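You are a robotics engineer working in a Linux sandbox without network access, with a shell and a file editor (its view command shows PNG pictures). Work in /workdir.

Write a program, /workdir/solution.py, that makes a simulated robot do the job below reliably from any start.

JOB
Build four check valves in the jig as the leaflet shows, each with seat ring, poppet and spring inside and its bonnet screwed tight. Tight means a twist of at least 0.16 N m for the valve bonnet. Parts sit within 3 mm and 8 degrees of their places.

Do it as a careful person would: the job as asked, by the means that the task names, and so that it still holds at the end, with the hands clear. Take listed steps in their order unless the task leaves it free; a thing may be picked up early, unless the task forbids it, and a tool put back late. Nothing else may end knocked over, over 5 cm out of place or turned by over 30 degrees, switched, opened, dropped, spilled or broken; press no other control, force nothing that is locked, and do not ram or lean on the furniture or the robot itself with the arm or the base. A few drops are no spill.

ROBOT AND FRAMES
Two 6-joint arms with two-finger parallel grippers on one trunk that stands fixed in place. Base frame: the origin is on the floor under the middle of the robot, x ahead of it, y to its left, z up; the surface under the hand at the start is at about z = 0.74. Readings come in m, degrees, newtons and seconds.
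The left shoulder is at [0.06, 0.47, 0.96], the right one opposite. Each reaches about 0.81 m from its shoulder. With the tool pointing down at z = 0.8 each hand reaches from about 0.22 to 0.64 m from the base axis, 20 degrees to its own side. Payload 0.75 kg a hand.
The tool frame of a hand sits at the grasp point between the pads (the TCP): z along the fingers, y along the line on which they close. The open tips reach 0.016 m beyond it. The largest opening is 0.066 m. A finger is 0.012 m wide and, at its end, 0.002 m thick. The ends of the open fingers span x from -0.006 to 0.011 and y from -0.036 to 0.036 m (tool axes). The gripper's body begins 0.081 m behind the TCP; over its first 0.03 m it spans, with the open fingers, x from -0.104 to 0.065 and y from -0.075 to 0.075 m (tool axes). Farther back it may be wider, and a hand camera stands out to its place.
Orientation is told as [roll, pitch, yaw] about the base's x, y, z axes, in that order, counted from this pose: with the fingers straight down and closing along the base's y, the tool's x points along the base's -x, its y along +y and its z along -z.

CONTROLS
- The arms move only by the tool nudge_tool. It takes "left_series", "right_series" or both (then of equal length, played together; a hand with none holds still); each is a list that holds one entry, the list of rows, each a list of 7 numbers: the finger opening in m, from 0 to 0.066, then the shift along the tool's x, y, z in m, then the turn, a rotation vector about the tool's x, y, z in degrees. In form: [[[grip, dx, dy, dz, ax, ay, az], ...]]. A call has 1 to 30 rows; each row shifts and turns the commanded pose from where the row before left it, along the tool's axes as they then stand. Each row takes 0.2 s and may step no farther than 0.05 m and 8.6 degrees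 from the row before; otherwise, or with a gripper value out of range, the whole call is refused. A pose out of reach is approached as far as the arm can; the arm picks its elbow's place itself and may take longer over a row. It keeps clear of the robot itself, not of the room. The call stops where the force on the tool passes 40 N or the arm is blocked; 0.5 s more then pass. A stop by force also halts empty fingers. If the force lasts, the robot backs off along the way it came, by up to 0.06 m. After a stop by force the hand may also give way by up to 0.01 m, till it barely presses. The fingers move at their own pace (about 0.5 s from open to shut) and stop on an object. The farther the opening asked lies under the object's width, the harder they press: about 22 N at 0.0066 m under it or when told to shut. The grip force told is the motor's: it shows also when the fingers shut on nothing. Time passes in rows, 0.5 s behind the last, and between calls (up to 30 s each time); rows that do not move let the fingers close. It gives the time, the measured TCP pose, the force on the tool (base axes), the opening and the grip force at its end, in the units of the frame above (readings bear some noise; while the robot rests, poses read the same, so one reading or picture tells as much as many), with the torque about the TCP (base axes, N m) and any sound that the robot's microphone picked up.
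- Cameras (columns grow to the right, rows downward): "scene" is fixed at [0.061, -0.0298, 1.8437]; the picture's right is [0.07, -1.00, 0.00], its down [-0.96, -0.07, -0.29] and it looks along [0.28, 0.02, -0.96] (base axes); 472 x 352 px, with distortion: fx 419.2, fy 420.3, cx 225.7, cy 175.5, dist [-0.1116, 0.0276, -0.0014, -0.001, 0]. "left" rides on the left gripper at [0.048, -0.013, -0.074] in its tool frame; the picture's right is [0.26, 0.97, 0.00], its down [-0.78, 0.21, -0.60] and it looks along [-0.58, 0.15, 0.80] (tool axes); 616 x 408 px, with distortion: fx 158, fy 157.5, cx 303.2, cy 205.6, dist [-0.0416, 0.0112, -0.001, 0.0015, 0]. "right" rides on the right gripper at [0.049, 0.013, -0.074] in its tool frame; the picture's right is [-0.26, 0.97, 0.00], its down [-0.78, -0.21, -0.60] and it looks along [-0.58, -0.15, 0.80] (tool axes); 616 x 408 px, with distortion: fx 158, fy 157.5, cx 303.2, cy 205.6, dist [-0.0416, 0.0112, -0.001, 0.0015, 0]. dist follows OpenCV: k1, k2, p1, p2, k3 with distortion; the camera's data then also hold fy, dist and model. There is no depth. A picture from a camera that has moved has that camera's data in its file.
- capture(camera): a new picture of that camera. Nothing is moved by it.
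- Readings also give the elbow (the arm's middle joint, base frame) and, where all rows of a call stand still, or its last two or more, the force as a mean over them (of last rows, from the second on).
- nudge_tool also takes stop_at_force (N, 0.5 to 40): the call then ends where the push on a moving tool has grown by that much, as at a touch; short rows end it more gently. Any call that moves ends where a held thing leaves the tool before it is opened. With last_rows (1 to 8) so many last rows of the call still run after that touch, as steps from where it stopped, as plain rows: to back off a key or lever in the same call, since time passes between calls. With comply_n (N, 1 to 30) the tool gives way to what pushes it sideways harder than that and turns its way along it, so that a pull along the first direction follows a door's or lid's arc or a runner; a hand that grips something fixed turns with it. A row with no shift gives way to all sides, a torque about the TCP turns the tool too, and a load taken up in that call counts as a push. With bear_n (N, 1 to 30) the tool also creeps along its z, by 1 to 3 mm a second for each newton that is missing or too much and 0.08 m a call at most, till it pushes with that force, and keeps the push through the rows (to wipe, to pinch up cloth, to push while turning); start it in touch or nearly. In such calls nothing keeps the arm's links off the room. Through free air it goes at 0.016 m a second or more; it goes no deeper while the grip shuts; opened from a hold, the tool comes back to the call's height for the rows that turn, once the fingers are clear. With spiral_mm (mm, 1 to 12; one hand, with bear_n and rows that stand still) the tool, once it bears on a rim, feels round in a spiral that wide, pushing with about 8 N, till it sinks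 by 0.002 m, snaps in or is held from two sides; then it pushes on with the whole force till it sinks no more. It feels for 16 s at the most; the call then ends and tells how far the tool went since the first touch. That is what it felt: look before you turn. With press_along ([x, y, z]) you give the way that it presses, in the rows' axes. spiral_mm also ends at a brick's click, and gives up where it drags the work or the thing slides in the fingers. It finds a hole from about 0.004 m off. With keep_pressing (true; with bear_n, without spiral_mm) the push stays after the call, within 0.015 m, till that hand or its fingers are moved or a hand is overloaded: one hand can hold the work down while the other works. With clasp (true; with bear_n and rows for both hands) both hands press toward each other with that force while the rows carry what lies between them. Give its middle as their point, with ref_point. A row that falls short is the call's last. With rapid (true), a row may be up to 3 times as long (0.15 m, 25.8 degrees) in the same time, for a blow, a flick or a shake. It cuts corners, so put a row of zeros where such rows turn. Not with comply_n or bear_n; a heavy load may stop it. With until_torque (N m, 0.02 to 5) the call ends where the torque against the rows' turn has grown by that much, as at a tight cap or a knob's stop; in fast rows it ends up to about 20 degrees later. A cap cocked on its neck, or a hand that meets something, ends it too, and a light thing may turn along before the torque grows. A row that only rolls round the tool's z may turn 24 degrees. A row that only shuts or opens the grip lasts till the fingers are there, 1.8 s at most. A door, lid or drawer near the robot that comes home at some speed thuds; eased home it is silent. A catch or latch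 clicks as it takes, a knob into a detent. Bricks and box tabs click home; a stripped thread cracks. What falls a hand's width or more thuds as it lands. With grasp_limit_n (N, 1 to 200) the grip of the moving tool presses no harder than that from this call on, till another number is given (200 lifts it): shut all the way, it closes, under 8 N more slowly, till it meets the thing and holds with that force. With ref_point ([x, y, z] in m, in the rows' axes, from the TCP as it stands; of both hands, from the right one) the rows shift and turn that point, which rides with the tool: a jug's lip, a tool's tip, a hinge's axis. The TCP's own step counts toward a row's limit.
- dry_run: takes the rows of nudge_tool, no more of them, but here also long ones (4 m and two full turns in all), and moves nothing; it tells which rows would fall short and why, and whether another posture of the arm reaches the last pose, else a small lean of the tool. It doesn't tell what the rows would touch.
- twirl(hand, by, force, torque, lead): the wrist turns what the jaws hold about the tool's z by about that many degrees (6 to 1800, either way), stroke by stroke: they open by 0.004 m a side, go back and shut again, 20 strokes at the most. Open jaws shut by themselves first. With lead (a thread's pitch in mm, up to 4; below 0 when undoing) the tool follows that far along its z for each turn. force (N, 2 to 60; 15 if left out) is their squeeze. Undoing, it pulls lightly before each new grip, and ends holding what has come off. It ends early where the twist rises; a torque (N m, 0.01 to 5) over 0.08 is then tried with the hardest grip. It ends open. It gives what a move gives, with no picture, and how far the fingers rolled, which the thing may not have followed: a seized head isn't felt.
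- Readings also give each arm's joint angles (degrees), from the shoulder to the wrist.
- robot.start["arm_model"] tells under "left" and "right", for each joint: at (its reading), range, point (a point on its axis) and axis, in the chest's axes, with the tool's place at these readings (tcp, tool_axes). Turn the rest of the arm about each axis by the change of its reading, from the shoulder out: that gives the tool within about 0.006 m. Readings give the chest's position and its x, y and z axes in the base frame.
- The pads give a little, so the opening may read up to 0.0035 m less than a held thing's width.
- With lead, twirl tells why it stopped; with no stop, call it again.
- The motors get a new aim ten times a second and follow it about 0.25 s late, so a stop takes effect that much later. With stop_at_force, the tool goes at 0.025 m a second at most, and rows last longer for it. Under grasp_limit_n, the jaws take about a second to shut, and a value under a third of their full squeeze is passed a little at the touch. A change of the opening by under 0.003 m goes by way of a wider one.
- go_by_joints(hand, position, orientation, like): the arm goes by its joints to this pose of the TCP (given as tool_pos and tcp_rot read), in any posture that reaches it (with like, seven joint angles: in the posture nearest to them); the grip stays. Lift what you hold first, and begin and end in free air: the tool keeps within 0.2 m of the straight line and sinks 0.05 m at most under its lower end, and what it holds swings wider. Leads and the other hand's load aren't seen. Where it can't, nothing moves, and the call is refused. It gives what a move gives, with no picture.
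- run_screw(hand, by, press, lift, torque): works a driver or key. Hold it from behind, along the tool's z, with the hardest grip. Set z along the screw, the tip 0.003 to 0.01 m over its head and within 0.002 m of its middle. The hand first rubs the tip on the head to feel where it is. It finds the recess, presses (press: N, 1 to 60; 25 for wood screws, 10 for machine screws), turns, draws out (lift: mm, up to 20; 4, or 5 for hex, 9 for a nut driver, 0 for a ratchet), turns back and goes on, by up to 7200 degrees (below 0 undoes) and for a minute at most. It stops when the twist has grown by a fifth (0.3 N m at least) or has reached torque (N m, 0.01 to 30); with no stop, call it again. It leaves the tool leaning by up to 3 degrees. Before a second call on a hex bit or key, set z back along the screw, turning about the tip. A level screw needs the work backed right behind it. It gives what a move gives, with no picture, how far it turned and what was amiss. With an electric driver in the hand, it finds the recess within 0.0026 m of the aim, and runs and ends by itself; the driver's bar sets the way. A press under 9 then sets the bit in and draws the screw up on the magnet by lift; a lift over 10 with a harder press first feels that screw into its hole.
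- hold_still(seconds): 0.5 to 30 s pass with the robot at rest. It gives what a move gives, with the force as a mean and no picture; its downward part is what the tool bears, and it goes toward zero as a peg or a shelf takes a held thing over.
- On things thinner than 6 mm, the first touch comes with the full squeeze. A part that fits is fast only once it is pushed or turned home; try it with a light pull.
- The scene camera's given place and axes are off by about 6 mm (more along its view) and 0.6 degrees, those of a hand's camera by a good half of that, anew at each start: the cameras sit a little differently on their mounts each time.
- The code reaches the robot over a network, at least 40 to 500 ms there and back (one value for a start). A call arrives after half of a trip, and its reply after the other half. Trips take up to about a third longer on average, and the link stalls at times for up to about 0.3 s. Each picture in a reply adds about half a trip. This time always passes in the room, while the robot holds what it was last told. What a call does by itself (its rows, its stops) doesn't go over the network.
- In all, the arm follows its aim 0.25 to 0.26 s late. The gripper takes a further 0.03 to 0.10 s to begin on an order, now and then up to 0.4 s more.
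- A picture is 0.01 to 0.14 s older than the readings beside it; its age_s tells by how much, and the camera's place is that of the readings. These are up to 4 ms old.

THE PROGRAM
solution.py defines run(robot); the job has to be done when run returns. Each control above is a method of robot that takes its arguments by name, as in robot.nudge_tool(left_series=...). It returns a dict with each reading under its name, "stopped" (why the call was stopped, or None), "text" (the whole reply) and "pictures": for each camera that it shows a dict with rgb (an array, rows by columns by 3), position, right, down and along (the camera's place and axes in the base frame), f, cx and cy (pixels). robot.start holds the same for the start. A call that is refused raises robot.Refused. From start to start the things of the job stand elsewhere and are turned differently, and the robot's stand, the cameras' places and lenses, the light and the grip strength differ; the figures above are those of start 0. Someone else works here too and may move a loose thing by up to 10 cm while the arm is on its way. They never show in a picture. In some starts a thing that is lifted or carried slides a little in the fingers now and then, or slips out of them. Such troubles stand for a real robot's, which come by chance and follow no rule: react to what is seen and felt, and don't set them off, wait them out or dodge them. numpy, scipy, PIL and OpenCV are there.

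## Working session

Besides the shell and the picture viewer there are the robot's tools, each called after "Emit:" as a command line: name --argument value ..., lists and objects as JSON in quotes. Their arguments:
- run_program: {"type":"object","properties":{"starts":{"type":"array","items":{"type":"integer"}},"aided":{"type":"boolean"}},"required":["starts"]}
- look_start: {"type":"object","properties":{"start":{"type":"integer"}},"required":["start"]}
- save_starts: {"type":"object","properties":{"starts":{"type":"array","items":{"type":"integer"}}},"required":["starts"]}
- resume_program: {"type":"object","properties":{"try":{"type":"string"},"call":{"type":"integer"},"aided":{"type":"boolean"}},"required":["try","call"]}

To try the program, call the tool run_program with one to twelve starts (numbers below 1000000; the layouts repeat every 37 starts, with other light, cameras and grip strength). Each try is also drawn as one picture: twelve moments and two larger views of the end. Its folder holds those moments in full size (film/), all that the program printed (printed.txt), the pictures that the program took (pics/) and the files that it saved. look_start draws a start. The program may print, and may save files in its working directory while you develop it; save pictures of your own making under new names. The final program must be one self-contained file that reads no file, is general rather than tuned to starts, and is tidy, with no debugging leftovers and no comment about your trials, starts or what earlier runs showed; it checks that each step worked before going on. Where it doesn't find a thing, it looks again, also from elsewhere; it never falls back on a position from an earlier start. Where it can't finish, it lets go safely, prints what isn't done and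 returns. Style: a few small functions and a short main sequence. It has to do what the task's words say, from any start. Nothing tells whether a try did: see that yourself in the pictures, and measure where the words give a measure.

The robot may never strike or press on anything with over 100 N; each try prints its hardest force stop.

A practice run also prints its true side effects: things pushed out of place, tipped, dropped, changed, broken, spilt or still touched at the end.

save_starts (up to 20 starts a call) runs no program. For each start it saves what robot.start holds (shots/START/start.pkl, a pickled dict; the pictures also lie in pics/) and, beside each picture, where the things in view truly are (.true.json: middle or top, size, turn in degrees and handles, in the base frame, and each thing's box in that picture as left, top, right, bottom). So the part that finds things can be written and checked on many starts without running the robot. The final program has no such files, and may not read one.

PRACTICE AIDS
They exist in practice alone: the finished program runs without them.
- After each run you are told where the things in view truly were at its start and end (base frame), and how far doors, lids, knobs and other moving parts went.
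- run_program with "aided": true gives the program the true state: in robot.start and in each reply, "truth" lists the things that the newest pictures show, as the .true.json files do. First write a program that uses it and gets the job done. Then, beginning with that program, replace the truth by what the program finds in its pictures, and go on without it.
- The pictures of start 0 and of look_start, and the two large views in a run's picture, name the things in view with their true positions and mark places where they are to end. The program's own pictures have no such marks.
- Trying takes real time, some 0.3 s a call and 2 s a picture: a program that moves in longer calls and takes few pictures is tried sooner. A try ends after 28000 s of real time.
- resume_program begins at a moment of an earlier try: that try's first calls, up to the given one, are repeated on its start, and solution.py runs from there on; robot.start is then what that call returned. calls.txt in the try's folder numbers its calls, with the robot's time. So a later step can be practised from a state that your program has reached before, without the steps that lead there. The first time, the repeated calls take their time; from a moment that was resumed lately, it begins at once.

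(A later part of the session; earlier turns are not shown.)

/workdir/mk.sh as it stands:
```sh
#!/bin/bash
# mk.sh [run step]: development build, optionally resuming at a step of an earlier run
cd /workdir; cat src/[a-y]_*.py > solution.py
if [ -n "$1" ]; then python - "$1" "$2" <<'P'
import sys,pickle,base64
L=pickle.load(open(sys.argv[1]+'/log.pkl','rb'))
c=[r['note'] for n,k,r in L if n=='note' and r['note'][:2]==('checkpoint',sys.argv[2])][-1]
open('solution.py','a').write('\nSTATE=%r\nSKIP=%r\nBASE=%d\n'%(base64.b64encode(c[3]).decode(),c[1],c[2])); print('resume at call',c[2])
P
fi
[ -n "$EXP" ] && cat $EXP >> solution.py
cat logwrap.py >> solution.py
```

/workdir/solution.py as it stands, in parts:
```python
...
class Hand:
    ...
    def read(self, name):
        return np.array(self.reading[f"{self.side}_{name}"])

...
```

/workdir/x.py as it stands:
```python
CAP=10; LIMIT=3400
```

```bash
cd /workdir && cat src/f_*.py; sed -n 1,330p src/g_steps.py
```

```text
# ---------------------------------------------------------------- the bench, and ways across it

# Keep-out blocks round the jig, and the drop at the table's edge (ahead, left; mm): two corners, top, rounding.
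FIXTURES = MM * np.array(
    [(-50, -134, 50, 134, 12, 0), (0, -96, 0, 96, 22.5, 29), (-130, -900, 70, -443, 66, 0), (-160, 610, 90, 900, 60, 0),
     (-165, 430, -122, 590, 16, 5), (-900, -990, -240, 990, -500, 0)]
    + [(115 + 0.577 * z, y0, 900, y1, z + 10, 0) for z in range(0, 270, 15) for y0, y1 in ((-212, 212), (-950, -528), (555, 980))])
TRAY_PLACES = [box_points((-90, -10), (y - 40, y + 40), (0, 0), 2) for y in (-256.5, 256.5)]
TRAY_TURNS = [frame(turn=yaw * UP) for yaw in np.radians(np.arange(-7.5, 8, 1.5))]
TRAY_EDGES = np.vstack([line(*ends, count) for s in (-1, 1) for z in (0, 9) for *ends, count in (
    ((-120, 91 * s, z), (120, 91 * s, z), (0, s, 0), 16), ((136 * s, -75, z), (136 * s, 75, z), (s, 0, 0), 10))])
TRAY_WALLS = np.array([line(a, b, UP, 6)[:, :3] for s in (-1, 1)
                       for a, b in (((-135, 90 * s, 0), (135, 90 * s, 0)), ((135 * s, -90, 0), (135 * s, 90, 0)))])
FINGER_POINTS = np.vstack([np.linspace(FINGER_BLOCKS[0, :4], FINGER_BLOCKS[0, 4:], 8).reshape(-1, 3), FINGER_BLOCKS[1]])
GRIPPER_POINTS = np.vstack([box_points((-25, 25), (-75, 75), (-81, -115), 25), box_points((-108, -60), (-21, 21), (-90, -140), 30),
                            box_points((45, 72), (-23, 23), (-70, -95), 12), box_points((-35, 35), (-35, 35), (-130, -200), 40)])
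LEANS, HEADINGS = (10, 15, 20, 25, 30, 35, 40, 42, 44, 46, 50), np.arange(-140, 141, 5)


def rest_pose(hand):
    return tips_at([0.33, 0.36 * hand.sign, 0.97], 0, -20 * hand.sign)


class Bench:
    """What is known to stand where: the jig, the loose parts, and the parts in each nest."""

    def __init__(self, hands, jig):
        self.hands, self.jig, self.loose, self.valves = hands, jig, [], [[] for _ in NESTS]
        self.station = jig @ frame([0, 0, TABLE - PLATE], -np.pi / 2 * UP)
        self.nests = [jig @ frame(nest) for nest in NESTS]
        self.tight, self.failures, self.phantoms, self.bumps = set(), [], [], []
        self.tray_votes = np.array([[-norm(places - places.mean(0), axis=1) - abs(turn[1, 0]) for turn in TRAY_TURNS]
                                    for places in TRAY_PLACES])

    @property
    def parts(self):
        return self.loose + sum(self.valves, [])

    @property
    def walls(self):
        rows = []
        for places, votes in zip(TRAY_PLACES, self.tray_votes):
            turn, place = np.unravel_index(votes.argmax(), votes.shape)
            for wall in at(TRAY_TURNS[turn], TRAY_WALLS) + places[place]:
                rows += [(*np.minimum(a, b)[:2], *np.maximum(a, b)[:2], 12 * MM, 3 * MM) for a, b in zip(wall, wall[1:])]
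        return np.array(rows)

    def blocks(self, but=()):
        rows = []
        for part in self.parts + self.bumps:
            if part not in but:
                ends = at(inv(self.station) @ part.pose, [0 * UP, part.kind.height * UP])[:, :2]
                rows.append((*ends.min(0), *ends.max(0), part.top[2] - TABLE, part.kind.radius))
        return np.vstack([FIXTURES, self.walls, *rows])

    def gaps(self, points, blocks):
        """How far each point lies beside each block, and how far over it."""
        p = at(inv(self.station), points)[:, None]
        beside = norm(np.maximum(np.maximum(blocks[:, :2] - p[..., :2], p[..., :2] - blocks[:, 2:4]), 0), axis=2)
        return beside - blocks[:, 5], p[..., 2] - blocks[:, 4]

    def room(self, points, blocks):
        """The least distance between these points and the blocks."""
        return np.hypot(*np.maximum(self.gaps(points, blocks), 0)).min(initial=1)

    def standing(self, kind):
        return [part for part in self.loose if part.kind is kind and part.stands]

    def fallen(self):
        """The kinds of which a part lies, or may lie since it has gone astray in a mishap."""
        return [kind for kind in KINDS if self.failures and self.missing(kind) > 0
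                or any(part.kind is kind and not part.stands for part in self.loose)]

    def missing(self, kind):
        """How many parts of a kind are not known to be anywhere."""
        return len(NESTS) - sum(part.kind is kind for part in self.parts)

    def complete(self):
        return all(self.missing(kind) <= 0 for kind in KINDS)

    def unfinished(self):
        lacks = [[kind.name for kind in KINDS[len(valve):]] + ["tightening"] for valve in self.valves]
        return "; ".join(f"valve {n + 1} from the right lacks {', '.join(lack)}" for n, lack in enumerate(lacks) if n not in self.tight)

    def nearer(self, point):
        return min(self.hands, key=lambda hand: apart_by(SHOULDER[hand.side], point))

    def look(self, hand):
        """A picture in which to find loose parts."""
        view = hand.look()
        for part in sum(self.valves, []):
            view.hide(part.points, margin=3)
        return view

    def news(self, found):
        """The finds that lie where a part can be, where none is known, and where no such part was sought twice in vain."""
        found = apart([part for part in found if sum((other.kind, other.stands) == (part.kind, part.stands)
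                       and apart_by(other.middle, part.middle) < 10 * MM for other in self.phantoms) < 2])
        return [part for part in found if self.gaps(part.middle[None], FIXTURES)[0].min() > 2 * MM
                and all(apart_by(other.middle, part.middle) > 20 * MM for other in self.loose)]

    def notice(self, found, least=0.72):
        """Take in the detected parts that are new; doubtful ones only while their kind is short."""
        for part in self.news(found):
            if part.likeness > (least + 0.05 * (not part.stands) if self.missing(part.kind) > 0 else 0.84 if part.stands else 1):
                self.loose.append(part)

    def notice_trays(self, view):
        """Count, for each place where a tray may stand, how well its outline parts it from the green mat."""
        seen, mat = inv(view.pose) @ self.station, materials(view)["mat"]
        for places, tray_votes in zip(TRAY_PLACES, self.tray_votes):
            eye = inv(seen)[:3, 3] - places.mean(0)
            facing = ((eye - TRAY_EDGES[:, :3]) * TRAY_EDGES[:, 6:]).sum(1) > 0
            edges = TRAY_EDGES[(facing == (TRAY_EDGES[:, 2] == 0)) & (norm(TRAY_EDGES[:, :3] - eye, axis=1) < 1.8 * eye[2])]
            for turn, votes in zip(TRAY_TURNS, tray_votes) if len(edges) else ():
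                outer, inner = (view.pixel(places[:, None] + at(turn, edges[:, :3] + side * edges[:, 6:]), seen)
                                for side in (1.5 * MM, -1.5 * MM))
                votes += np.sum((sample(mat, outer) - sample(mat, inner)) * view.shows(outer) * view.shows(inner), 1)

    def costs(self, hand, point, opening, lean, but=()):
        """For each heading, how awkward it is to have the fingertips at a point and to shut them (infinite if impossible)."""
        costs, blocks = np.full(len(HEADINGS), np.inf), self.blocks(but)
        blocks = blocks[self.gaps(point[None], blocks)[0][0] < 0.22]
        fingers = np.vstack([both_fingers(FINGER_POINTS, opening), both_fingers(FINGER_POINTS[:4], max(0, opening - 10 * MM))])
        ahead = bearing(hand, point)
        for k in np.flatnonzero(np.abs(HEADINGS - ahead) < 93):
            pose = tips_at(point, lean, HEADINGS[k])
            spare = next((s for s in (1, 0.35) if hand.reaches(pose, s) and hand.reaches(frame(0.065 * UP) @ pose, s)), 0)
            if spare and at(pose, GRIPPER_POINTS)[:, 2].min() > TABLE + 10 * MM:
                room = min(1.5 * self.room(at(pose, fingers), blocks), self.room(at(pose, GRIPPER_POINTS), blocks) - 3.5 * MM)
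                if room > 0.7 * MM:
                    costs[k] = 30 * MM / min(room, 30 * MM) + ((HEADINGS[k] - ahead) / 50) ** 2 + 10 * (1 - spare)
        return costs + max(0, 0.05 - hand.sign * point[1]) * 10

    def clear_way(self, hand, poses):
        """These poses at the heights where the hand and its load pass over everything, and what that way costs.

        It is high enough for a part that stands where none is known; a load is best carried over bare table."""
        points = np.vstack([both_fingers(FINGER_POINTS[::3], max(hand.grip, 0.034)), GRIPPER_POINTS])
        if hand.load:
            points = np.vstack([points, at(hand.load.pose, prism(hand.load.kind.radius / MM, hand.load.kind.height / MM, 0, 6))])
        blocks, heights, cost = np.vstack([self.blocks(), (-2, -2, 2, 2, 46 * MM, 0)]), [], 0
        for pose in poses:
            beside, over = self.gaps(at(pose, points), blocks)
            heights.append(pose[2, 3] + (14 if hand.load else 32) * MM - over[beside < 10 * MM].min())
            cost += 0.08 * bool(hand.load and beside[-6:, :-1].min() < 8 * MM)
        heights[0], heights[-1] = max(heights[0], poses[0][2, 3]), max(heights[-1], poses[-1][2, 3])
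        steps = np.arange(len(poses))
        heights = (heights - 20 * MM * np.maximum(np.abs(steps - steps[:, None]) - 1, 0)).max(1)
        way = [frame((height - pose[2, 3]) * UP) @ pose for height, pose in zip(heights, poses)]
        return cost + np.sum(heights - TABLE) + 100 * sum(not hand.reaches(pose, 0.2) for pose in way), way

    def travel(self, hand, goal):
        """Send the other hand to rest, and go to a pose."""
        for other in self.hands:
            if other is not hand and norm(other.pose[:3, 3] - rest_pose(other)[:3, 3]) > 0.04:
                self.go(other, rest_pose(other))
        if len(between(hand.pose, goal, 6 * MM, 3)) > 1:
            self.go(hand, goal)

    def go(self, hand, goal):
        """Go to a pose over everything else, with the fingers turned more upright where the arm needs that."""
        hand.offset = np.eye(4)
        start = hand.pose
        swing = np.linspace(hand.joints, hand.joints_for(goal), 2 * len(between(start, goal, 0.03, 8)) + 1)
        cost, way = self.clear_way(hand, [hand.model(joints, hand.bend) for joints in swing])
        ways = [(cost + 90, way)]
        aside = unit(np.cross(goal[:3, 3] - start[:3, 3], UP))
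        for tilt in np.radians([0, 12, 24]):
            vias = [frame(aside * detour) @ pose @ frame(turn=[0, tilt, 0]) for pose in between(start, goal, 1, 360, 4)[:3]
                    for detour in ((0, -0.04, 0.04, -0.08, 0.08, -0.14, 0.14) if hand.load else (0, -0.12, 0.12))]
            ways += [self.clear_way(hand, [start] + between(start, via, 0.02, 6) + between(via, goal, 0.02, 6))
                     for via in vias if via[0, 3] > min(self.jig[0, 3] - 0.18, start[0, 3] - MM, goal[0, 3] - MM)]
            cost, way = min(ways, key=first)
            if cost < 100:
                break
        stretch, way = 10 if hand.load else 20, [pose for pose in way if hand.reaches(pose, -1)]
        for k in range(0, len(way), stretch):
            hand.move(*way[k:k + stretch], pace=0.018 if hand.load else 0.03)
        hand.move(goal, rests=1)


# ---------------------------------------------------------------- looking round and planning

def set_up(hands):
    """Calibrate both arms at the jig."""
    for _ in range(3):
        sightings = []
        try:
            for hand in hands:
                hand.bend = np.zeros(9)
                hand.jump(rest_pose(hand))
            for hand in hands:
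                jig = calibrate(hand, sightings)
                hand.move(rest_pose(hand), pace=0.04)
            return Bench(hands, jig)
        except Mishap as mishap:
            print("trying again:", mishap)
    raise Stuck("the arms could not be calibrated at the jig")


def sweep(bench, ahead, aside):
    """What both hands' cameras find on a round over the whole bench, shifted by so much."""
    found, fallen = [], bench.fallen()
    for hand in bench.hands:
        bench.travel(hand, rest_pose(hand))
        hand.grip = 0
        for x, y, lean, heading in ((0.33, 0.36, 8, 0), (0.33, 0.1, 8, -10), (0.48, 0.1, 25, -20), (0.47, 0.36, 15, 0), (0.6, 0.36, 24, 0)):
            hand.move(tips_at([max(x + ahead, 0.3), (y + aside) * hand.sign, 0.94], lean, heading * hand.sign), rests=1, pace=0.03)
            view = bench.look(hand)
            found += detect(view, fallen)
            bench.notice_trays(view)
    return found


def look_closely(bench, hand, point):
    """What a hand's camera finds from close over a point."""
    hand.grip = 0
    bench.travel(hand, looking_at(hand, point))
    return detect(bench.look(hand), bench.fallen())


def doubtful(bench, found, visited):
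    """The likeliest unvisited find that may make up for a short kind, or else one of a kind that there are too many of."""
    parts = ([part for part in bench.news(found) if bench.missing(part.kind) > 0 and part.likeness > 0.64]
             + [part for part in bench.loose[::-1] if bench.missing(part.kind) < 0 and part.likeness < 0.93]
             + [part for part in bench.news(found) if bench.missing(part.kind) > 0])
    return next((part for part in parts if all(apart_by(part.middle, spot) > 20 * MM for spot in visited)), None)


def survey(bench):
    """List the loose parts anew. If some are short, look closely at doubtful finds, and go round again elsewhere."""
    found, visited = [], []
    for ahead, aside in ((0, 0), (-0.05, 0.09), (0.02, -0.07)):
        found += sweep(bench, ahead, aside)
        for looks_left in range(4, -1, -1):
            bench.loose = []
            bench.notice(found)
            if bench.complete():
                return
            part = doubtful(bench, found, visited)
            if part and looks_left:
                visited.append(part.middle)
                found = [other for other in found if apart_by(other.middle, part.middle) > 15 * MM]
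                found += look_closely(bench, bench.nearer(part.middle), part.top + 0.05 * UP)
    bench.phantoms = []


def looking_at(hand, point):
    """The most upright pose with the fingertips at a point, or as near to it as the arm gets."""
    while True:
        for lean in LEANS[:-1]:
            pose = tips_at(point, lean, bearing(hand, point))
            if hand.reaches(pose):
                return pose
        point = point + 0.02 * unit(rest_pose(hand)[:3, 3] - point)


def search(bench, hand, point):
    """Look from close by for a part that has come to lie near a point, and then everywhere."""
    for ahead, aside in ((0, 0), (-0.07, 0.05), (-0.04, -0.08), (0.05, 0)):
        spot = np.array([np.clip(point[0] + ahead, 0.28, bench.jig[0, 3] + 0.08), point[1] + aside, TABLE + 0.14])
        if not bench.complete():
            bench.notice(look_closely(bench, hand, spot))
    if not bench.complete():
        survey(bench)


def free_spot(bench, hand, lean, kind):
    """A roomy place on the table where this hand can put a part, as near as may be to the front of the jig."""
    spots = table_grid((bench.jig[0, 3] - 0.18, -0.4), (bench.jig[0, 3] + 0.04, 0.4), TABLE)[::8, ::8].reshape(-1, 3)
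    room = bench.gaps(spots, bench.blocks())[0].min(1)
    order = np.argsort(0.15 * norm(spots - bench.jig[:3, 3] + [0.12, 0, 0], axis=1) - np.minimum(room, 0.045))
    for spot in spots[order][room[order] > 0.025]:
        if (hand.reaches(tips_at(spot + 0.01 * UP, lean, bearing(hand, spot)), 1.5)
                and bench.costs(hand, spot + kind.grip_height * UP, kind.opening, lean).min() < 8):
            return spot
    return spots[order[0]]


def taking(bench, hand, part, lean, heading=0):
    """For each heading, how awkward it is to grip a part; the fingers can turn it by a little to suit them."""
    askew = part.askew(HEADINGS)
    return bench.costs(hand, *part.hold(heading), lean, [part]) + np.where(np.abs(askew) < 21, (askew / 4) ** 2, np.inf)


def shyness(bench, hand, part):
    """For each heading, a further cost where gripping a part has failed before; a ring is dragged clear in the end."""
    failures = [(its_hand, heading) for its_hand, point, heading in bench.failures if apart_by(point, part.middle) < 15 * MM]
    if part.kind is RING and part.stands and len(failures) > 2:
        return np.inf
    return sum(1 + 4 * (its_hand is hand) * (np.abs(HEADINGS - heading) < 25) for its_hand, heading in failures)


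def cheapest(options):
    cost, *best = min(options, key=first, default=[np.inf])
    return best if np.isfinite(cost) else None


def plan(bench, parts, n=None, leans=LEANS):
    """The least awkward way to bring one of these standing parts to nest n, or else to a free spot.

    Gives hand, part, lean, the heading to take it and the tool's pose to put it; or None."""
    options = []
    for hand, lean in itertools.product(bench.hands, leans):
        put = None
        for part in parts:
            kind, take = part.kind, taking(bench, hand, part, lean) + shyness(bench, hand, part)
            if np.isfinite(take).any() and put is None:
                point = free_spot(bench, hand, lean, kind) if n is None else at(bench.nests[n], kind.seat * UP)
                point = point + (kind.grip_height if n is None else max(kind.grip_height + kind.release, kind.entry) - kind.seat) * UP
                put = bench.costs(hand, point, kind.opening + WIDER, lean, () if n is None else bench.valves[n])
            if put is not None:
                cost = take[:, None] + put + (lean / 20) ** 2 + np.abs(HEADINGS[:, None] - HEADINGS) / 200
                if kind is BODY and n is not None:
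                    cost[np.abs(sixth(HEADINGS[:, None] - yaw_of(part.pose) - HEADINGS + yaw_of(bench.jig))) > 2.5] = np.inf
                i, j = np.unravel_index(cost.argmin(), cost.shape)
                options.append((cost[i, j], hand, part, lean, HEADINGS[i], tips_at(point, lean, HEADINGS[j])))
    return cheapest(options)


def plan_raising(bench, part):
    """Like plan, for a lying part: swing it so near to upright that it rights itself, or else lay it elsewhere in line with the arm."""
    kind, options, puts = part.kind, [], {}
    for hand, lean, quarter in itertools.product(bench.hands, range(-35, 46, 10), range(4)):
        square = part.azimuth + 90 * quarter
        costs = taking(bench, hand, part, lean, square) + shyness(bench, hand, part)
        take, heading = min(zip(np.where(np.cos(np.radians(HEADINGS - square)) > 0.9, costs, np.inf), HEADINGS))
        swings = [((1 - quarter) * 5 * round((part.tilt - left) / 5), left / 4) for left in (0, 12, 24, 33) if quarter % 2 == 0]
        for swing, penalty in swings + [(0, 30)]:
            if np.isfinite(take) and -35 <= lean + swing <= 45:
                if (hand, lean + swing) not in puts:
                    point = free_spot(bench, hand, lean + swing, kind) + kind.grip_height * UP
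                    puts[hand, lean + swing] = point, bench.costs(hand, point, kind.opening + WIDER, lean + swing)
                point, put = puts[hand, lean + swing]
                put = put + 20 * (not swing) * np.sin(np.radians(HEADINGS + 90 * quarter - bearing(hand, point))) ** 2
                goal = tips_at(point, lean + swing, HEADINGS[put.argmin()])
                options.append((take + put.min() + penalty, hand, part, lean, heading, goal))
    return cheapest(options)


# ---------------------------------------------------------------- taking a part and setting it down

WIDER = 6 * MM


def sight_loose(view, part, doubt, least=0.4):
    """Refine a loose part's pose, given its doubt in mm."""
    kind, shifts = part.kind, box_points((-doubt, doubt), (-doubt, doubt), (-0.7 * doubt, 0.7 * doubt), doubt)
    guesses = (turned(kind, part.pose) if part.stands else [part.pose]) + [frame(shift) @ part.pose for shift in shifts]
    turns = [0, 0, 15 * kind.six_sided] if part.stands else [10, 2, 3 * kind.six_sided]
    pose, share = locate(view, kind, guesses, [doubt] * 3 + turns)
    if share < least:
        raise Mishap(f"the {kind.name} is no longer where it was")
    part.pose = pose


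def approach(bench, hand, part, lean, heading):
    """Hover over a part, see it and its neighbours anew, and take it off the list of loose parts."""
    bench.travel(hand, tips_at(part.top + 0.04 * UP, lean, heading))
    view, kind, stood = bench.look(hand), part.kind, part.stands
    found = detect(view, () if stood else [kind])
    found += [best_match(view, materials(view)[kind.material], kind, part.middle, tilt) for tilt in kind.sprawls if not stood]
    found = apart([seen for seen in found if seen.likeness > 0.7])
    bench.notice(found, 0.84)
    bench.loose.remove(part)
    bench.phantoms.append(part)
    seen = next((seen for seen in found if seen.kind is kind and apart_by(seen.middle, part.middle) < 20 * MM), None)
    part.pose = (seen or part).pose
    sight_loose(view, part, 3.5, 0.3 if seen and seen.likeness > 0.8 else 0.52 if part.stands else 0.45)
    bench.phantoms.pop()
    if part.stands != stood:
        raise Mishap(f"the {kind.name} stands after all")


def close_in(hand, part, lean, heading):
    """Bring the fingertips down by sight to where a part is gripped."""
    hand.move(tips_at(np.r_[part.hold(heading)[0][:2], part.top[2] + 12 * MM], lean, heading), rests=1)
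    sight_loose(hand.look(), part, 3)
    if part.top[2] > part.hold(heading)[0][2] + 3 * MM:
        hand.move(tips_at(part.hold(heading)[0] + 9 * MM * UP, lean, heading))
    hand.centre(TIP, part.hold(heading)[0] + 3.5 * MM * UP, 1.5 * MM)
    sight_loose(hand.look(), part, 1.5)
    point = part.hold(heading)[0]
    hand.centre(TIP, point + 2.5 * MM * UP, 0.9 * MM)
    hand.sink(TIP, point[2] - 0.3 * MM)
    if norm(at(hand.pose, TIP) - point) > 4 * MM:
        raise Mishap(f"the fingers do not get down round the {part.kind.name}")


def pick(bench, hand, part, lean, heading):
    """Grip a part, and see how it sits in the fingers."""
    kind, hand.grip = part.kind, part.hold(heading)[1]
    approach(bench, hand, part, lean, heading)
    costs = taking(bench, hand, part, lean, heading) + ((HEADINGS - heading) / 7) ** 2
    cost, heading = min(zip(np.where(np.abs(HEADINGS - heading) <= 15, costs, np.inf), HEADINGS))
    if np.isinf(cost):
        bench.loose.append(part)
        raise Mishap(f"there is no longer room to grip the {kind.name} from this side")
    close_in(hand, part, lean, heading)
    hand.set_grip(0)
    shallow = at(inv(hand.pose), part.hold(heading)[0]) - TIP
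    wider = hand.width - kind.grip_width
    if hand.width < 4 * MM or part.stands and (not -1.8 * MM < wider < (1.8 + 0.28 * abs(part.askew(heading))) * MM
                                               or kind is RING and not -2 * MM < shallow[2] < 1.1 * MM):
        raise Mishap(f"the {kind.name} was not gripped well")
    hand.load, hand.origin = Part(kind, frame([0, -shallow[1], 0]) @ inv(hand.pose) @ part.pose, width=hand.width), hand.pose
    sight_load(hand, hand.look(), shifts=box_points((-3.5, 3.5), (-1, 1), (0, 0), 0.4))


def slides(kind):
    """The shifts by which a part may have slid down in the fingers."""
    return box_points((0, 0), (0, 0), ((kind.grip_height - kind.height) / MM - 2, 1), 0.4)


def sight_load(hand, view, covers=(), shifts=np.zeros((1, 3))):
    """Refine the load's pose, trying these shifts (out, aside and up); then hide it in the view."""
    kind, tool = hand.load.kind, view.pose @ inv(hand.mount)
    if hand.width < 4 * MM:
        raise Mishap(f"the {kind.name} has slipped out")
    guess = best_shifted(view, kind, tool @ hand.load.pose, at(frame(turn=np.radians(heading_of(tool)) * UP), shifts))
    pose, share = track(view, kind, guess, [0.7, 0.7, 0.7, 2, 2, 3 * kind.six_sided], covers)
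    if share < 0.5 and kind.six_sided:
        tipped = [tool @ frame(TIP, [0, tilt, 0]) @ frame(-TIP) @ inv(tool) @ guess for tilt in np.radians([0, -7, 7, -14, 14])]
        pose, share = locate(view, kind, tipped + turned(kind, guess), [1, 1, 1, 4, 4, 12], covers)
    hand.load.pose = inv(tool) @ pose
    view.hide(at(pose, kind.shape.points))
    return share


def let_go(hand):
    """Open and rise. Round a thin part the fingers open less, lest they take hold of a body's bore from within."""
    kind, hand.load = hand.load.kind, None
    hand.set_grip(min(OPEN, hand.width + 12.5 * MM + WIDER, 1.85 * hand.width))
    hand.rise(kind.height - kind.grip_height + 0.03)


def touch_down(bench, hand, goal):
    """Lower the load onto the table with the tool at this pose. False if something is seen or felt to be in the way."""
    kind = hand.load.kind
    bench.travel(hand, frame(0.07 * UP) @ goal)
    view = bench.look(hand)
    sight_load(hand, view, shifts=slides(kind))
    found = [part for part in detect(view) if part.likeness > 0.65]
    bench.notice(found, 0.84)
    goal = frame((TABLE - at(goal, hand.load.points)[:, 2].min()) * UP) @ goal
    spot = at(goal, hand.load.middle)
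    if all(apart_by(part.middle, spot) > part.kind.radius + kind.radius + 4 * MM for part in bench.loose + found):
        hand.move(frame(14 * MM * UP) @ goal)
        hand.lower(frame(-5 * MM * UP) @ goal)
        if at(hand.pose, hand.load.points)[:, 2].min() < TABLE + 10 * MM:
            return True
        hand.rise(0.05)
    bench.bumps.append(Part(BONNET, resting(BONNET, spot, 0)))
    return False


def set_down(bench, hand, goal):
    """Put the load on the table with the tool at this pose, or elsewhere if something has come to stand there."""
    kind = hand.load.kind
    for _ in range(4):
        if touch_down(bench, hand, goal):
            part = Part(kind, hand.pose @ hand.load.pose)
            part.pose = (resting(kind, part.pose[:3, 3], yaw_of(part.pose)) if part.stands
                         else resting(kind, part.middle, part.azimuth, kind.sprawls[0]))
            bench.loose.append(part)
            return let_go(hand)
        goal = frame((free_spot(bench, hand, lean_of(goal), kind) - at(goal, hand.load.middle)) * [1, 1, 0]) @ goal
    raise Mishap(f"there is no room to set the {kind.name} down")


def drag_clear(bench, ring):
    """Draw a ring into the open with the shut fingertips in its hole. False if there is no way to."""
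    way = cheapest((cost + abs(lean - 25) / 10, hand, lean, heading) for hand in bench.hands for lean in LEANS
                   for cost, heading in zip(bench.costs(hand, ring.top + 3 * MM * UP, 0, lean, [ring]), HEADINGS))
    if way:
        hand, lean, heading = way
        hand.grip, corner = 0, TIP + [2 * MM, 0, 0]
        approach(bench, hand, ring, lean, heading)
        hand.move(tips_at(ring.top + 14 * MM * UP, lean, heading), rests=1)
        sight_loose(hand.look(), ring, 3)
        hand.centre(corner, ring.top + 4 * MM * UP, MM)
        hand.sink(corner, ring.top[2] - 4 * MM)
        shifts = unit(prism(1, 0, 0)) * 28 * MM
        room = [bench.gaps(ring.middle + np.outer([0.2, 0.5, 0.75, 1], shift), bench.blocks())[0].min(1) for shift in shifts]
        shift = shifts[np.argmax(np.cumprod(np.clip(room, 1e-6, 0.03), 1)[:, -1])]
        hand.move(frame(shift - MM * UP) @ hand.pose, pace=3 * MM)
        hand.rise(0.05)
    return bool(way)


# ---------------------------------------------------------------- putting a part in its valve

def covers_of(bench, n, count=None):
    return [(NEST, bench.nests[n])] + [(part.kind.shape, part.pose) for part in bench.valves[n][:count]]


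def holding_over(hand, place, height, heading):
    """The tool's pose with the load upright at this height over a place; a body keeps its flats in line with it."""
    turn = heading - heading_of(place @ inv(hand.load.pose))
    return place @ frame(height * UP, np.radians(turn - (hand.load.kind is BODY) * sixth(turn)) * UP) @ inv(hand.load.pose)


def look_at_jig(bench, hand):
    """Take a picture, and correct the arm's readings by where it shows the jig."""
    view = hand.look()
    plain = view.hidden.copy()
    for part in bench.parts:
        view.hide(part.points)
    if hand.load:
```

```bash
cd /workdir && sed -n 331,703p src/g_steps.py
```

```text
        view.hide(hand.load.points, inv(hand.mount))
    seen, _, share = track_jig(view, inv(view.pose) @ bench.jig, (5, 3, 2, 1.5))
    if share < 0.45:
        raise Mishap("the jig is not where it was")
    hand.offset = bench.jig @ inv(view.pose @ seen) @ hand.offset
    view.pose, view.hidden = bench.jig @ inv(seen), plain
    return view


def sight_target(bench, hand, n, carried=False):
    """Look at the load and at what it is to go in or on. Gives the pose, on the nest's floor, to centre it on."""
    kind, view, place = hand.load.kind, look_at_jig(bench, hand), bench.nests[n].copy()
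    if sight_load(hand, view, covers_of(bench, n), slides(kind) if carried else np.zeros((1, 3))) < 0.3 and carried:
        raise Mishap(f"the {kind.name} is not seen in the fingers")
    if bench.valves[n]:
        index = 2 if kind is SPRING and at(hand.pose, hand.load.pose[:3, 3])[2] > PLATE + kind.inside else 0
        guide = bench.valves[n][index]
        pose, share = track(view, guide.kind, guide.pose, [1, 1, 0.5, 0, 0, 2 * guide.kind.six_sided], covers_of(bench, n, index))
        place[:2, 3] = (pose if share > 0.35 else guide.pose)[:2, 3]
    return place


def feel_in(bench, hand, n, heading, place, shift):
    """Lower the load, shifted by so much, into a valve. Gives where its foot is then seen over the nest's floor."""
    kind = hand.load.kind
    hand.move(shift @ holding_over(hand, place, kind.entry + 5 * MM, heading), rests=1)
    place = sight_target(bench, hand, n)
    hand.settle(shift @ holding_over(hand, place, kind.entry + 2.5 * MM, heading), 0.6 * MM, 1.5 * MM, 10)
    hand.lower(shift @ holding_over(hand, place, kind.release, heading), wiggle=True)
    place = sight_target(bench, hand, n)
    return at(hand.pose, hand.load.pose[:3, 3]) - place[:3, 3]


def insert(bench, hand, n, heading):
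    """Carry the load to a nest, feel it in, and let go once it is seen to be inside.

    The aim is a little short of the middle, since a hand that lands on a rim slides outwards. A close-fitting part
    that has gone in tells by how much this hand misjudges such parts. A spring is centred for the pocket in the bonnet."""
    kind, facing = hand.load.kind, frame(turn=np.radians(heading) * UP)
    bias = kind.six_sided * np.sum(hand.misjudged, 0) / (len(hand.misjudged) + 0.3) - [0.7 * MM * (1 + (kind is BONNET)), 0]
    bench.travel(hand, holding_over(hand, bench.nests[n], kind.entry + 14 * MM, heading))
    place = sight_target(bench, hand, n, carried=True)
    for further in np.array([(0, 0), (-1.7, 0), (1.7, 0), (0, 1.5), (0, -1.5), (0, 0)]) * MM:
        foot = feel_in(bench, hand, n, heading, place, frame(at(facing, np.r_[bias + further, 0])))
        if foot[2] < kind.inside and norm(foot[:2]) < 6 * MM:
            hand.misjudged += [np.clip(at(inv(facing), foot)[:2], -2.5 * MM, 2.5 * MM)] * kind.six_sided
            if kind is SPRING:
                point = hand.load.pose[:3, 3]
                hand.centre(point, at(hand.pose, point) - foot * [1, 1, 0], 0.6 * MM)
            return let_go(hand)
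    raise Mishap(f"the {kind.name} does not go in")


def sight_ring(view, body):
    """In a body's brass bore a ring shows grey; one that stands on edge shows as a bright band. Gives its pose, or None."""
    mouth = box_points((-10, 10), (-10, 10), (40, 40), 1)
    mouth = mouth[norm(mouth[:, :2], axis=1) < 10 * MM]
    pixels = view.pixel(at(body, mouth))
    red, _, blue = sample(view.rgb, pixels[None])[0].T
    if not view.shows(pixels).all() or np.mean(blue > 0.7 * red) < 0.06:
        return None
    bright = np.percentile(blue, 95)
    band = np.linalg.eigh(np.cov(mouth[blue > 0.75 * bright].T))[1][:, 2]
    return body @ frame(RING.seat * UP, band * np.pi / 2 * (bright > 1.1 * np.median(red)))


def strongest(view, image, points):
    """The mean of an image over these points, with the small level shift that makes it greatest."""
    return sample(image, view.pixel(points + box_points((-1.5, 1.5), (-1.5, 1.5), (0, 0), 1.5)[:, None])).mean(1).max()


def sight_spring(view, body):
    """A spring shows dark round the stem, over a body's rim. Gives its pose, or None."""
    maps, side = materials(view), prism(7, 13, 16)
    facing = unit(side[:, :2]) @ unit(at(inv(body), view.pose[:3, 3])[:2]) > 0.5
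    pose, dark = body @ frame(SPRING.seat * UP), np.minimum(maps["dark"] + 0.3, 1) * (maps["brass"] < 0.3) * (view.hidden == 0)
    return pose if strongest(view, dark, at(pose, np.vstack([prism(6.5, 19, 19, 16), side[facing]]))) > 0.64 else None


def cocked_on(view, nest):
    """The pose of a bonnet that is cocked on a valve, guessed from where the dark hole of its spout shows."""
    foot, axes = nest @ frame(36 * MM * UP), unit(box_points((-22, 22), (-22, 22), (45, 45), 0.7))
    lip, hole = (sample(view.rgb[..., 0], view.pixel(at(foot, BONNET.height * axes[:, None] + prism(radius, 0, 0, 12))))
                 for radius in (5.6, 2.5))
    return foot @ frame(turn=np.cross(UP, axes[np.argmax(lip.min(1) + lip.mean(1) - 2 * hole.mean(1))]))


def sight_placed(bench, hand, kind, n):
    """Look for a part on top of valve n; a bonnet may be set on, screwed down or cocked. Gives its pose, or None."""
    view, nest, covers = look_at_jig(bench, hand), bench.nests[n], covers_of(bench, n, KINDS.index(kind))
    if kind in (RING, SPRING):
        return (sight_ring if kind is RING else sight_spring)(view, bench.valves[n][0].pose)
    heights = [30.5 * MM, TIGHT_HEIGHT, kind.seat] if kind is BONNET else [kind.seat]
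    guesses = [pose for height in heights for pose in turned(kind, nest @ frame(height * UP))]
    pose, share = locate(view, kind, guesses, [1, 1, 2, 0, 0, 15 * kind.six_sided], covers)
    if kind is POPPET and strongest(view, materials(view)["white"], at(pose, prism(3, 22, 26, 8))) < 0.9:
        return None
    if kind is BONNET and share < 0.62:
        cocked = locate(view, kind, turned(kind, cocked_on(view, nest)), [1, 1, 1, 4, 4, 15], covers)
        pose, share = max((pose, share), cocked, key=lambda fit: fit[1] - 0.05 * (fit is cocked))
    return pose if share > (0.55 if kind is BONNET else 0.48) else None


def confirm(bench, kind, n, hand=None):
    """Whether a part is seen in valve n, by this hand from where it is or else from above; the valve's list follows that."""
    top = at(bench.nests[n], (max(kind.seat + kind.height, BODY.height) + 0.045) * UP)
    for shift in [None] * bool(hand) + [(0.01, 0, 0), (0.015, 0.01, 0.04), (0.025, -0.015, -0.01)]:
        if shift:
            hand = bench.nearer(top)
            bench.travel(hand, looking_at(hand, top + shift))
        pose = sight_placed(bench, hand, kind, n)
        if pose is not None:
            break
    bench.valves[n][KINDS.index(kind):] = [] if pose is None else [Part(kind, pose)]
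    return pose is not None


def review(bench, kind, n, hand):
    if not confirm(bench, kind, n, hand):
        raise Mishap(f"the {kind.name} does not rest in its place")


def reach_into(bench, hand, goal, opening):
    """Bring the fingers, opened so far, down to a pose at the jig."""
    hand.grip = opening
    bench.travel(hand, frame(0.035 * UP) @ goal)
    look_at_jig(bench, hand)
    hand.settle(goal, MM, MM, 4)


def topple(bench, hand, n, side):
    """Tip over a ring that stands on edge: the finger on this side goes down beside it in the bore, and the gripper opens."""
    body, ring = bench.valves[n]
    point = at(body.pose, 32 * MM * UP)
    ahead = bearing(hand, point)
    aside = np.clip((ring.azimuth - ahead) % 180 - 90, -60, 60)
    poses = (tips_at(point, lean, ahead + share * aside) for share in (1, 0.6, 0) for lean in LEANS[:6])
    goal = next((pose for pose in poses if hand.reaches(pose, 0.5)), looking_at(hand, point))
    goal = frame(at(frame(turn=np.radians(heading_of(goal)) * UP), [(lean_of(goal) - 15) / 6.5 * MM, 15.3 * MM * side, 0])) @ goal
    reach_into(bench, hand, frame(11 * MM * UP) @ goal, 16 * MM)
    hand.lower(goal)
    hand.set_grip(44 * MM)
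    hand.set_grip(28 * MM)
    hand.rise(0.05)


def stir(bench, hand, n):
    """Push a ring that leans in its body down with the shut fingertips."""
    goal = looking_at(hand, at(bench.nests[n], 30 * MM * UP))
    reach_into(bench, hand, frame(0.014 * UP) @ goal, 0)
    hand.lower(goal, wiggle=True)
    hand.rise(0.05)


def take_off(bench, hand, n):
    """Lift a cocked bonnet off by its spout, and stand it on the table."""
    bonnet = bench.valves[n][-1]
    goal = looking_at(hand, at(bonnet.pose, 37 * MM * UP))
    lean = lean_of(goal)
    reach_into(bench, hand, goal, 0.034)
    hand.set_grip(0)
    spot = free_spot(bench, hand, lean, BONNET)
    hand.load = Part(BONNET, inv(hand.pose) @ bench.valves[n].pop().pose, width=hand.width)
    hand.origin = tips_at(spot + 37 * MM * UP, lean, bearing(hand, spot))
    empty(bench, hand)


def straighten(bench, kind, n):
    """Right a ring that sits askew in its body; a cocked bonnet is taken off, to be set on anew."""
    hand = bench.nearer(bench.nests[n][:3, 3])
    for side in (0, 1, 0, -1, 0, 1, 0):
        if bench.valves[n][-1].tilt < 5:
            return
        if kind is BONNET:
            take_off(bench, hand, n)
            break
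        if side:
            topple(bench, hand, n, side)
        else:
            stir(bench, hand, n)
        review(bench, kind, n, hand)
    raise Mishap(f"the {kind.name} sat askew")


def empty(bench, hand):
    """Get a hand into free air, with its load put back where it came from."""
    if hand.width < 4 * MM:
        hand.load = None
    elif hand.grip == 0 and not hand.load:
        hand.set_grip(min(OPEN, hand.width + 10 * MM))
    if hand.adrift or hand.pose[2, 3] < TABLE + 0.11:
        hand.rise(max(0.03, TABLE + 0.115 - hand.pose[2, 3]))
    if hand.load:
        hand.load.width = hand.width
        sight_load(hand, hand.look(), shifts=slides(hand.load.kind))
        set_down(bench, hand, hand.origin)


def recover(bench):
    """Empty the hands, and find whatever has gone astray."""
    for hand in bench.hands:
        empty(bench, hand)
    hand = min(bench.hands, key=lambda hand: hand.pose[2, 3])
    search(bench, hand, at(hand.pose, TIP))


def persist(bench, step, *details):
    """Do a step, and after a mishap clear up and begin it again."""
    for attempt in range(12):
        try:
            if attempt:
                recover(bench)
            return step(bench, *details)
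        except Mishap as mishap:
            trouble = mishap
            print("trying again:", mishap)
    raise Stuck(str(trouble))


def bring(bench, way, n=None):
    """Follow a plan to valve n, or else to a free spot. False if there is none."""
    if way:
        hand, part, lean, heading, goal = way
        bench.failures.append((hand, part.middle, heading))
        pick(bench, hand, part, lean, heading)
        if n is None:
            set_down(bench, hand, goal)
        else:
            insert(bench, hand, n, heading_of(goal))
            review(bench, part.kind, n, hand)
        bench.failures.pop()
    return bool(way)


def raise_fallen(bench):
    for _ in range(6):
        if not any(bring(bench, plan_raising(bench, part)) for part in bench.loose if not part.stands):
            return


def clear_behind_jig(bench):
    """Fetch the parts from between the jig and the leaflet, where built valves would bar the way."""
    raise_fallen(bench)
    for _ in range(8):
        behind = [part for part in bench.loose if (np.abs(at(inv(bench.station), part.middle)[:2] - (0.1, 0)) < (0.06, 0.135)).all()]
        if not any(bring(bench, plan(bench, [part])) for part in behind if part.stands):
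            return


def fetch(bench, kind, n):
    """Bring a part of this kind into valve n, by way of a free spot if no one hand can take it there."""
    if bench.missing(kind) > 0 and confirm(bench, kind, n):
        return
    for turn in range(1, 7):
        raise_fallen(bench)
        if bring(bench, plan(bench, bench.standing(kind), n, LEANS if turn > 2 else LEANS[:7]), n):
            return
        if turn != 4 and bring(bench, plan(bench, bench.standing(kind))):
            continue
        if kind is RING and any(drag_clear(bench, ring) for ring in bench.standing(kind)):
            recover(bench)
        else:
            survey(bench)
    raise Stuck(f"no {kind.name} is to be found within reach")


# ---------------------------------------------------------------- screwing a bonnet tight

WIDE, TIGHT_HEIGHT, TIGHT_TWIST = 0.05, 28 * MM, 0.35


def plan_strokes(bench, n):
    """The hand, lean and middle heading with most room for strokes of a sixth of a turn."""
    options = []
    for hand in bench.hands:
        for lean in LEANS:
            costs = bench.costs(hand, at(bench.nests[n], 44 * MM * UP), WIDE, lean, bench.valves[n])
            worst = np.max([np.roll(costs, k) for k in range(-6, 7)], 0) + lean / 15
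            options.append((worst.min(), hand, lean, HEADINGS[worst.argmin()]))
    if not cheapest(options):
        raise Stuck("there is no room to turn the bonnet")
    return cheapest(options)


def twist(hand):
    return hand.read("moment") @ hand.pose[:3, 2]


def screw(bench, n):
    """Turn a bonnet clockwise stroke by stroke until it is felt to be tight and seen to be down."""
    hand, lean, middle = plan_strokes(bench, n)
    bonnet = bench.valves[n][-1]

    def arc(start, end, height=44 * MM):
        return [tips_at(np.r_[bonnet.pose[:2, 3], PLATE + height], lean, heading)
                for heading in np.linspace(start, end, 2 + int(abs(end - start) / 5))]

    def sight():
        review(bench, BONNET, n, hand)
        bonnet.pose = bench.valves[n][-1].pose
        if bonnet.tilt > 5:
            raise Mishap("the bonnet sits askew")

    hand.grip = WIDE
    bench.travel(hand, arc(middle, middle, 0.095)[0])
    sight()
    bench.travel(hand, arc(middle, middle, 0.095)[0])
    start = middle + sixth(yaw_of(bonnet.pose) + 30 - middle)
    hand.move(*arc(middle, start, 0.085))
    for stroke in range(30):
        hand.settle(arc(start, start)[0], MM, MM, 4)
        if stroke % 6 == 0:
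            look_at_jig(bench, hand)
            hand.settle(arc(start, start)[0], MM, MM, 4)
        hand.set_grip(0)
        try:
            hand.move(*arc(start, middle - 30)[1:], learn=0.3, rests=2, until_torque=0.25)
        except Stopped:
            pivot = frame(bonnet.pose[:3, 3] + hand.aim[:3, 3] - hand.pose[:3, 3])
            for _ in range(3):
                if twist(hand) > -TIGHT_TWIST:
                    hand.send([pivot @ frame(turn=np.radians(-3) * UP) @ inv(pivot) @ hand.aim], rests=3)
        felt = -twist(hand)
        hand.set_grip(WIDE)
        if felt > TIGHT_TWIST or hand.adrift:
            break
        start = middle + 30
        hand.move(*arc(middle - 30, start)[1:])
    hand.rise(0.05)
    sight()
    if felt < TIGHT_TWIST or bonnet.pose[2, 3] > PLATE + TIGHT_HEIGHT + 2 * MM:
        raise Mishap("the bonnet is not yet tight")
    bench.tight.add(n)


# ---------------------------------------------------------------- the job

def fit(bench, kind, n):
    """Do one step of the leaflet on valve n."""
    for lacking in KINDS[len(bench.valves[n]):KINDS.index(kind) + 1]:
        fetch(bench, lacking, n)
    straighten(bench, kind, n)
    if kind is BONNET:
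        screw(bench, n)


def build(bench):
    """Follow the leaflet: one kind of part after the other, each for all four valves."""
    persist(bench, survey)
    persist(bench, clear_behind_jig)
    for kind, n in itertools.product(KINDS, np.argsort([abs(nest[1, 3]) for nest in bench.nests])):
        persist(bench, fit, kind, n)


def park(bench):
    for hand in bench.hands:
        empty(bench, hand)
        bench.travel(hand, rest_pose(hand))


def run(robot):
    hands, bench = [Hand(robot, side) for side in SHOULDER], None
    try:
        bench = set_up(hands)
        build(bench)
    except Stuck as reason:
        print("stopped:", reason)
        print("not done:", bench.unfinished() if bench else "all four valves")
    try:
        if bench:
            persist(bench, park)
    except Stuck as reason:
        print("the hands could not be parked:", reason)
```

```bash
cd /workdir && echo 'CAP=10; LIMIT=4400' > x.py && EXP=x.py ./mk.sh && python -c "import ast;ast.parse(open('solution.py').read())" && cp -r src /tmp/src_047
```

```text
(no output)
```

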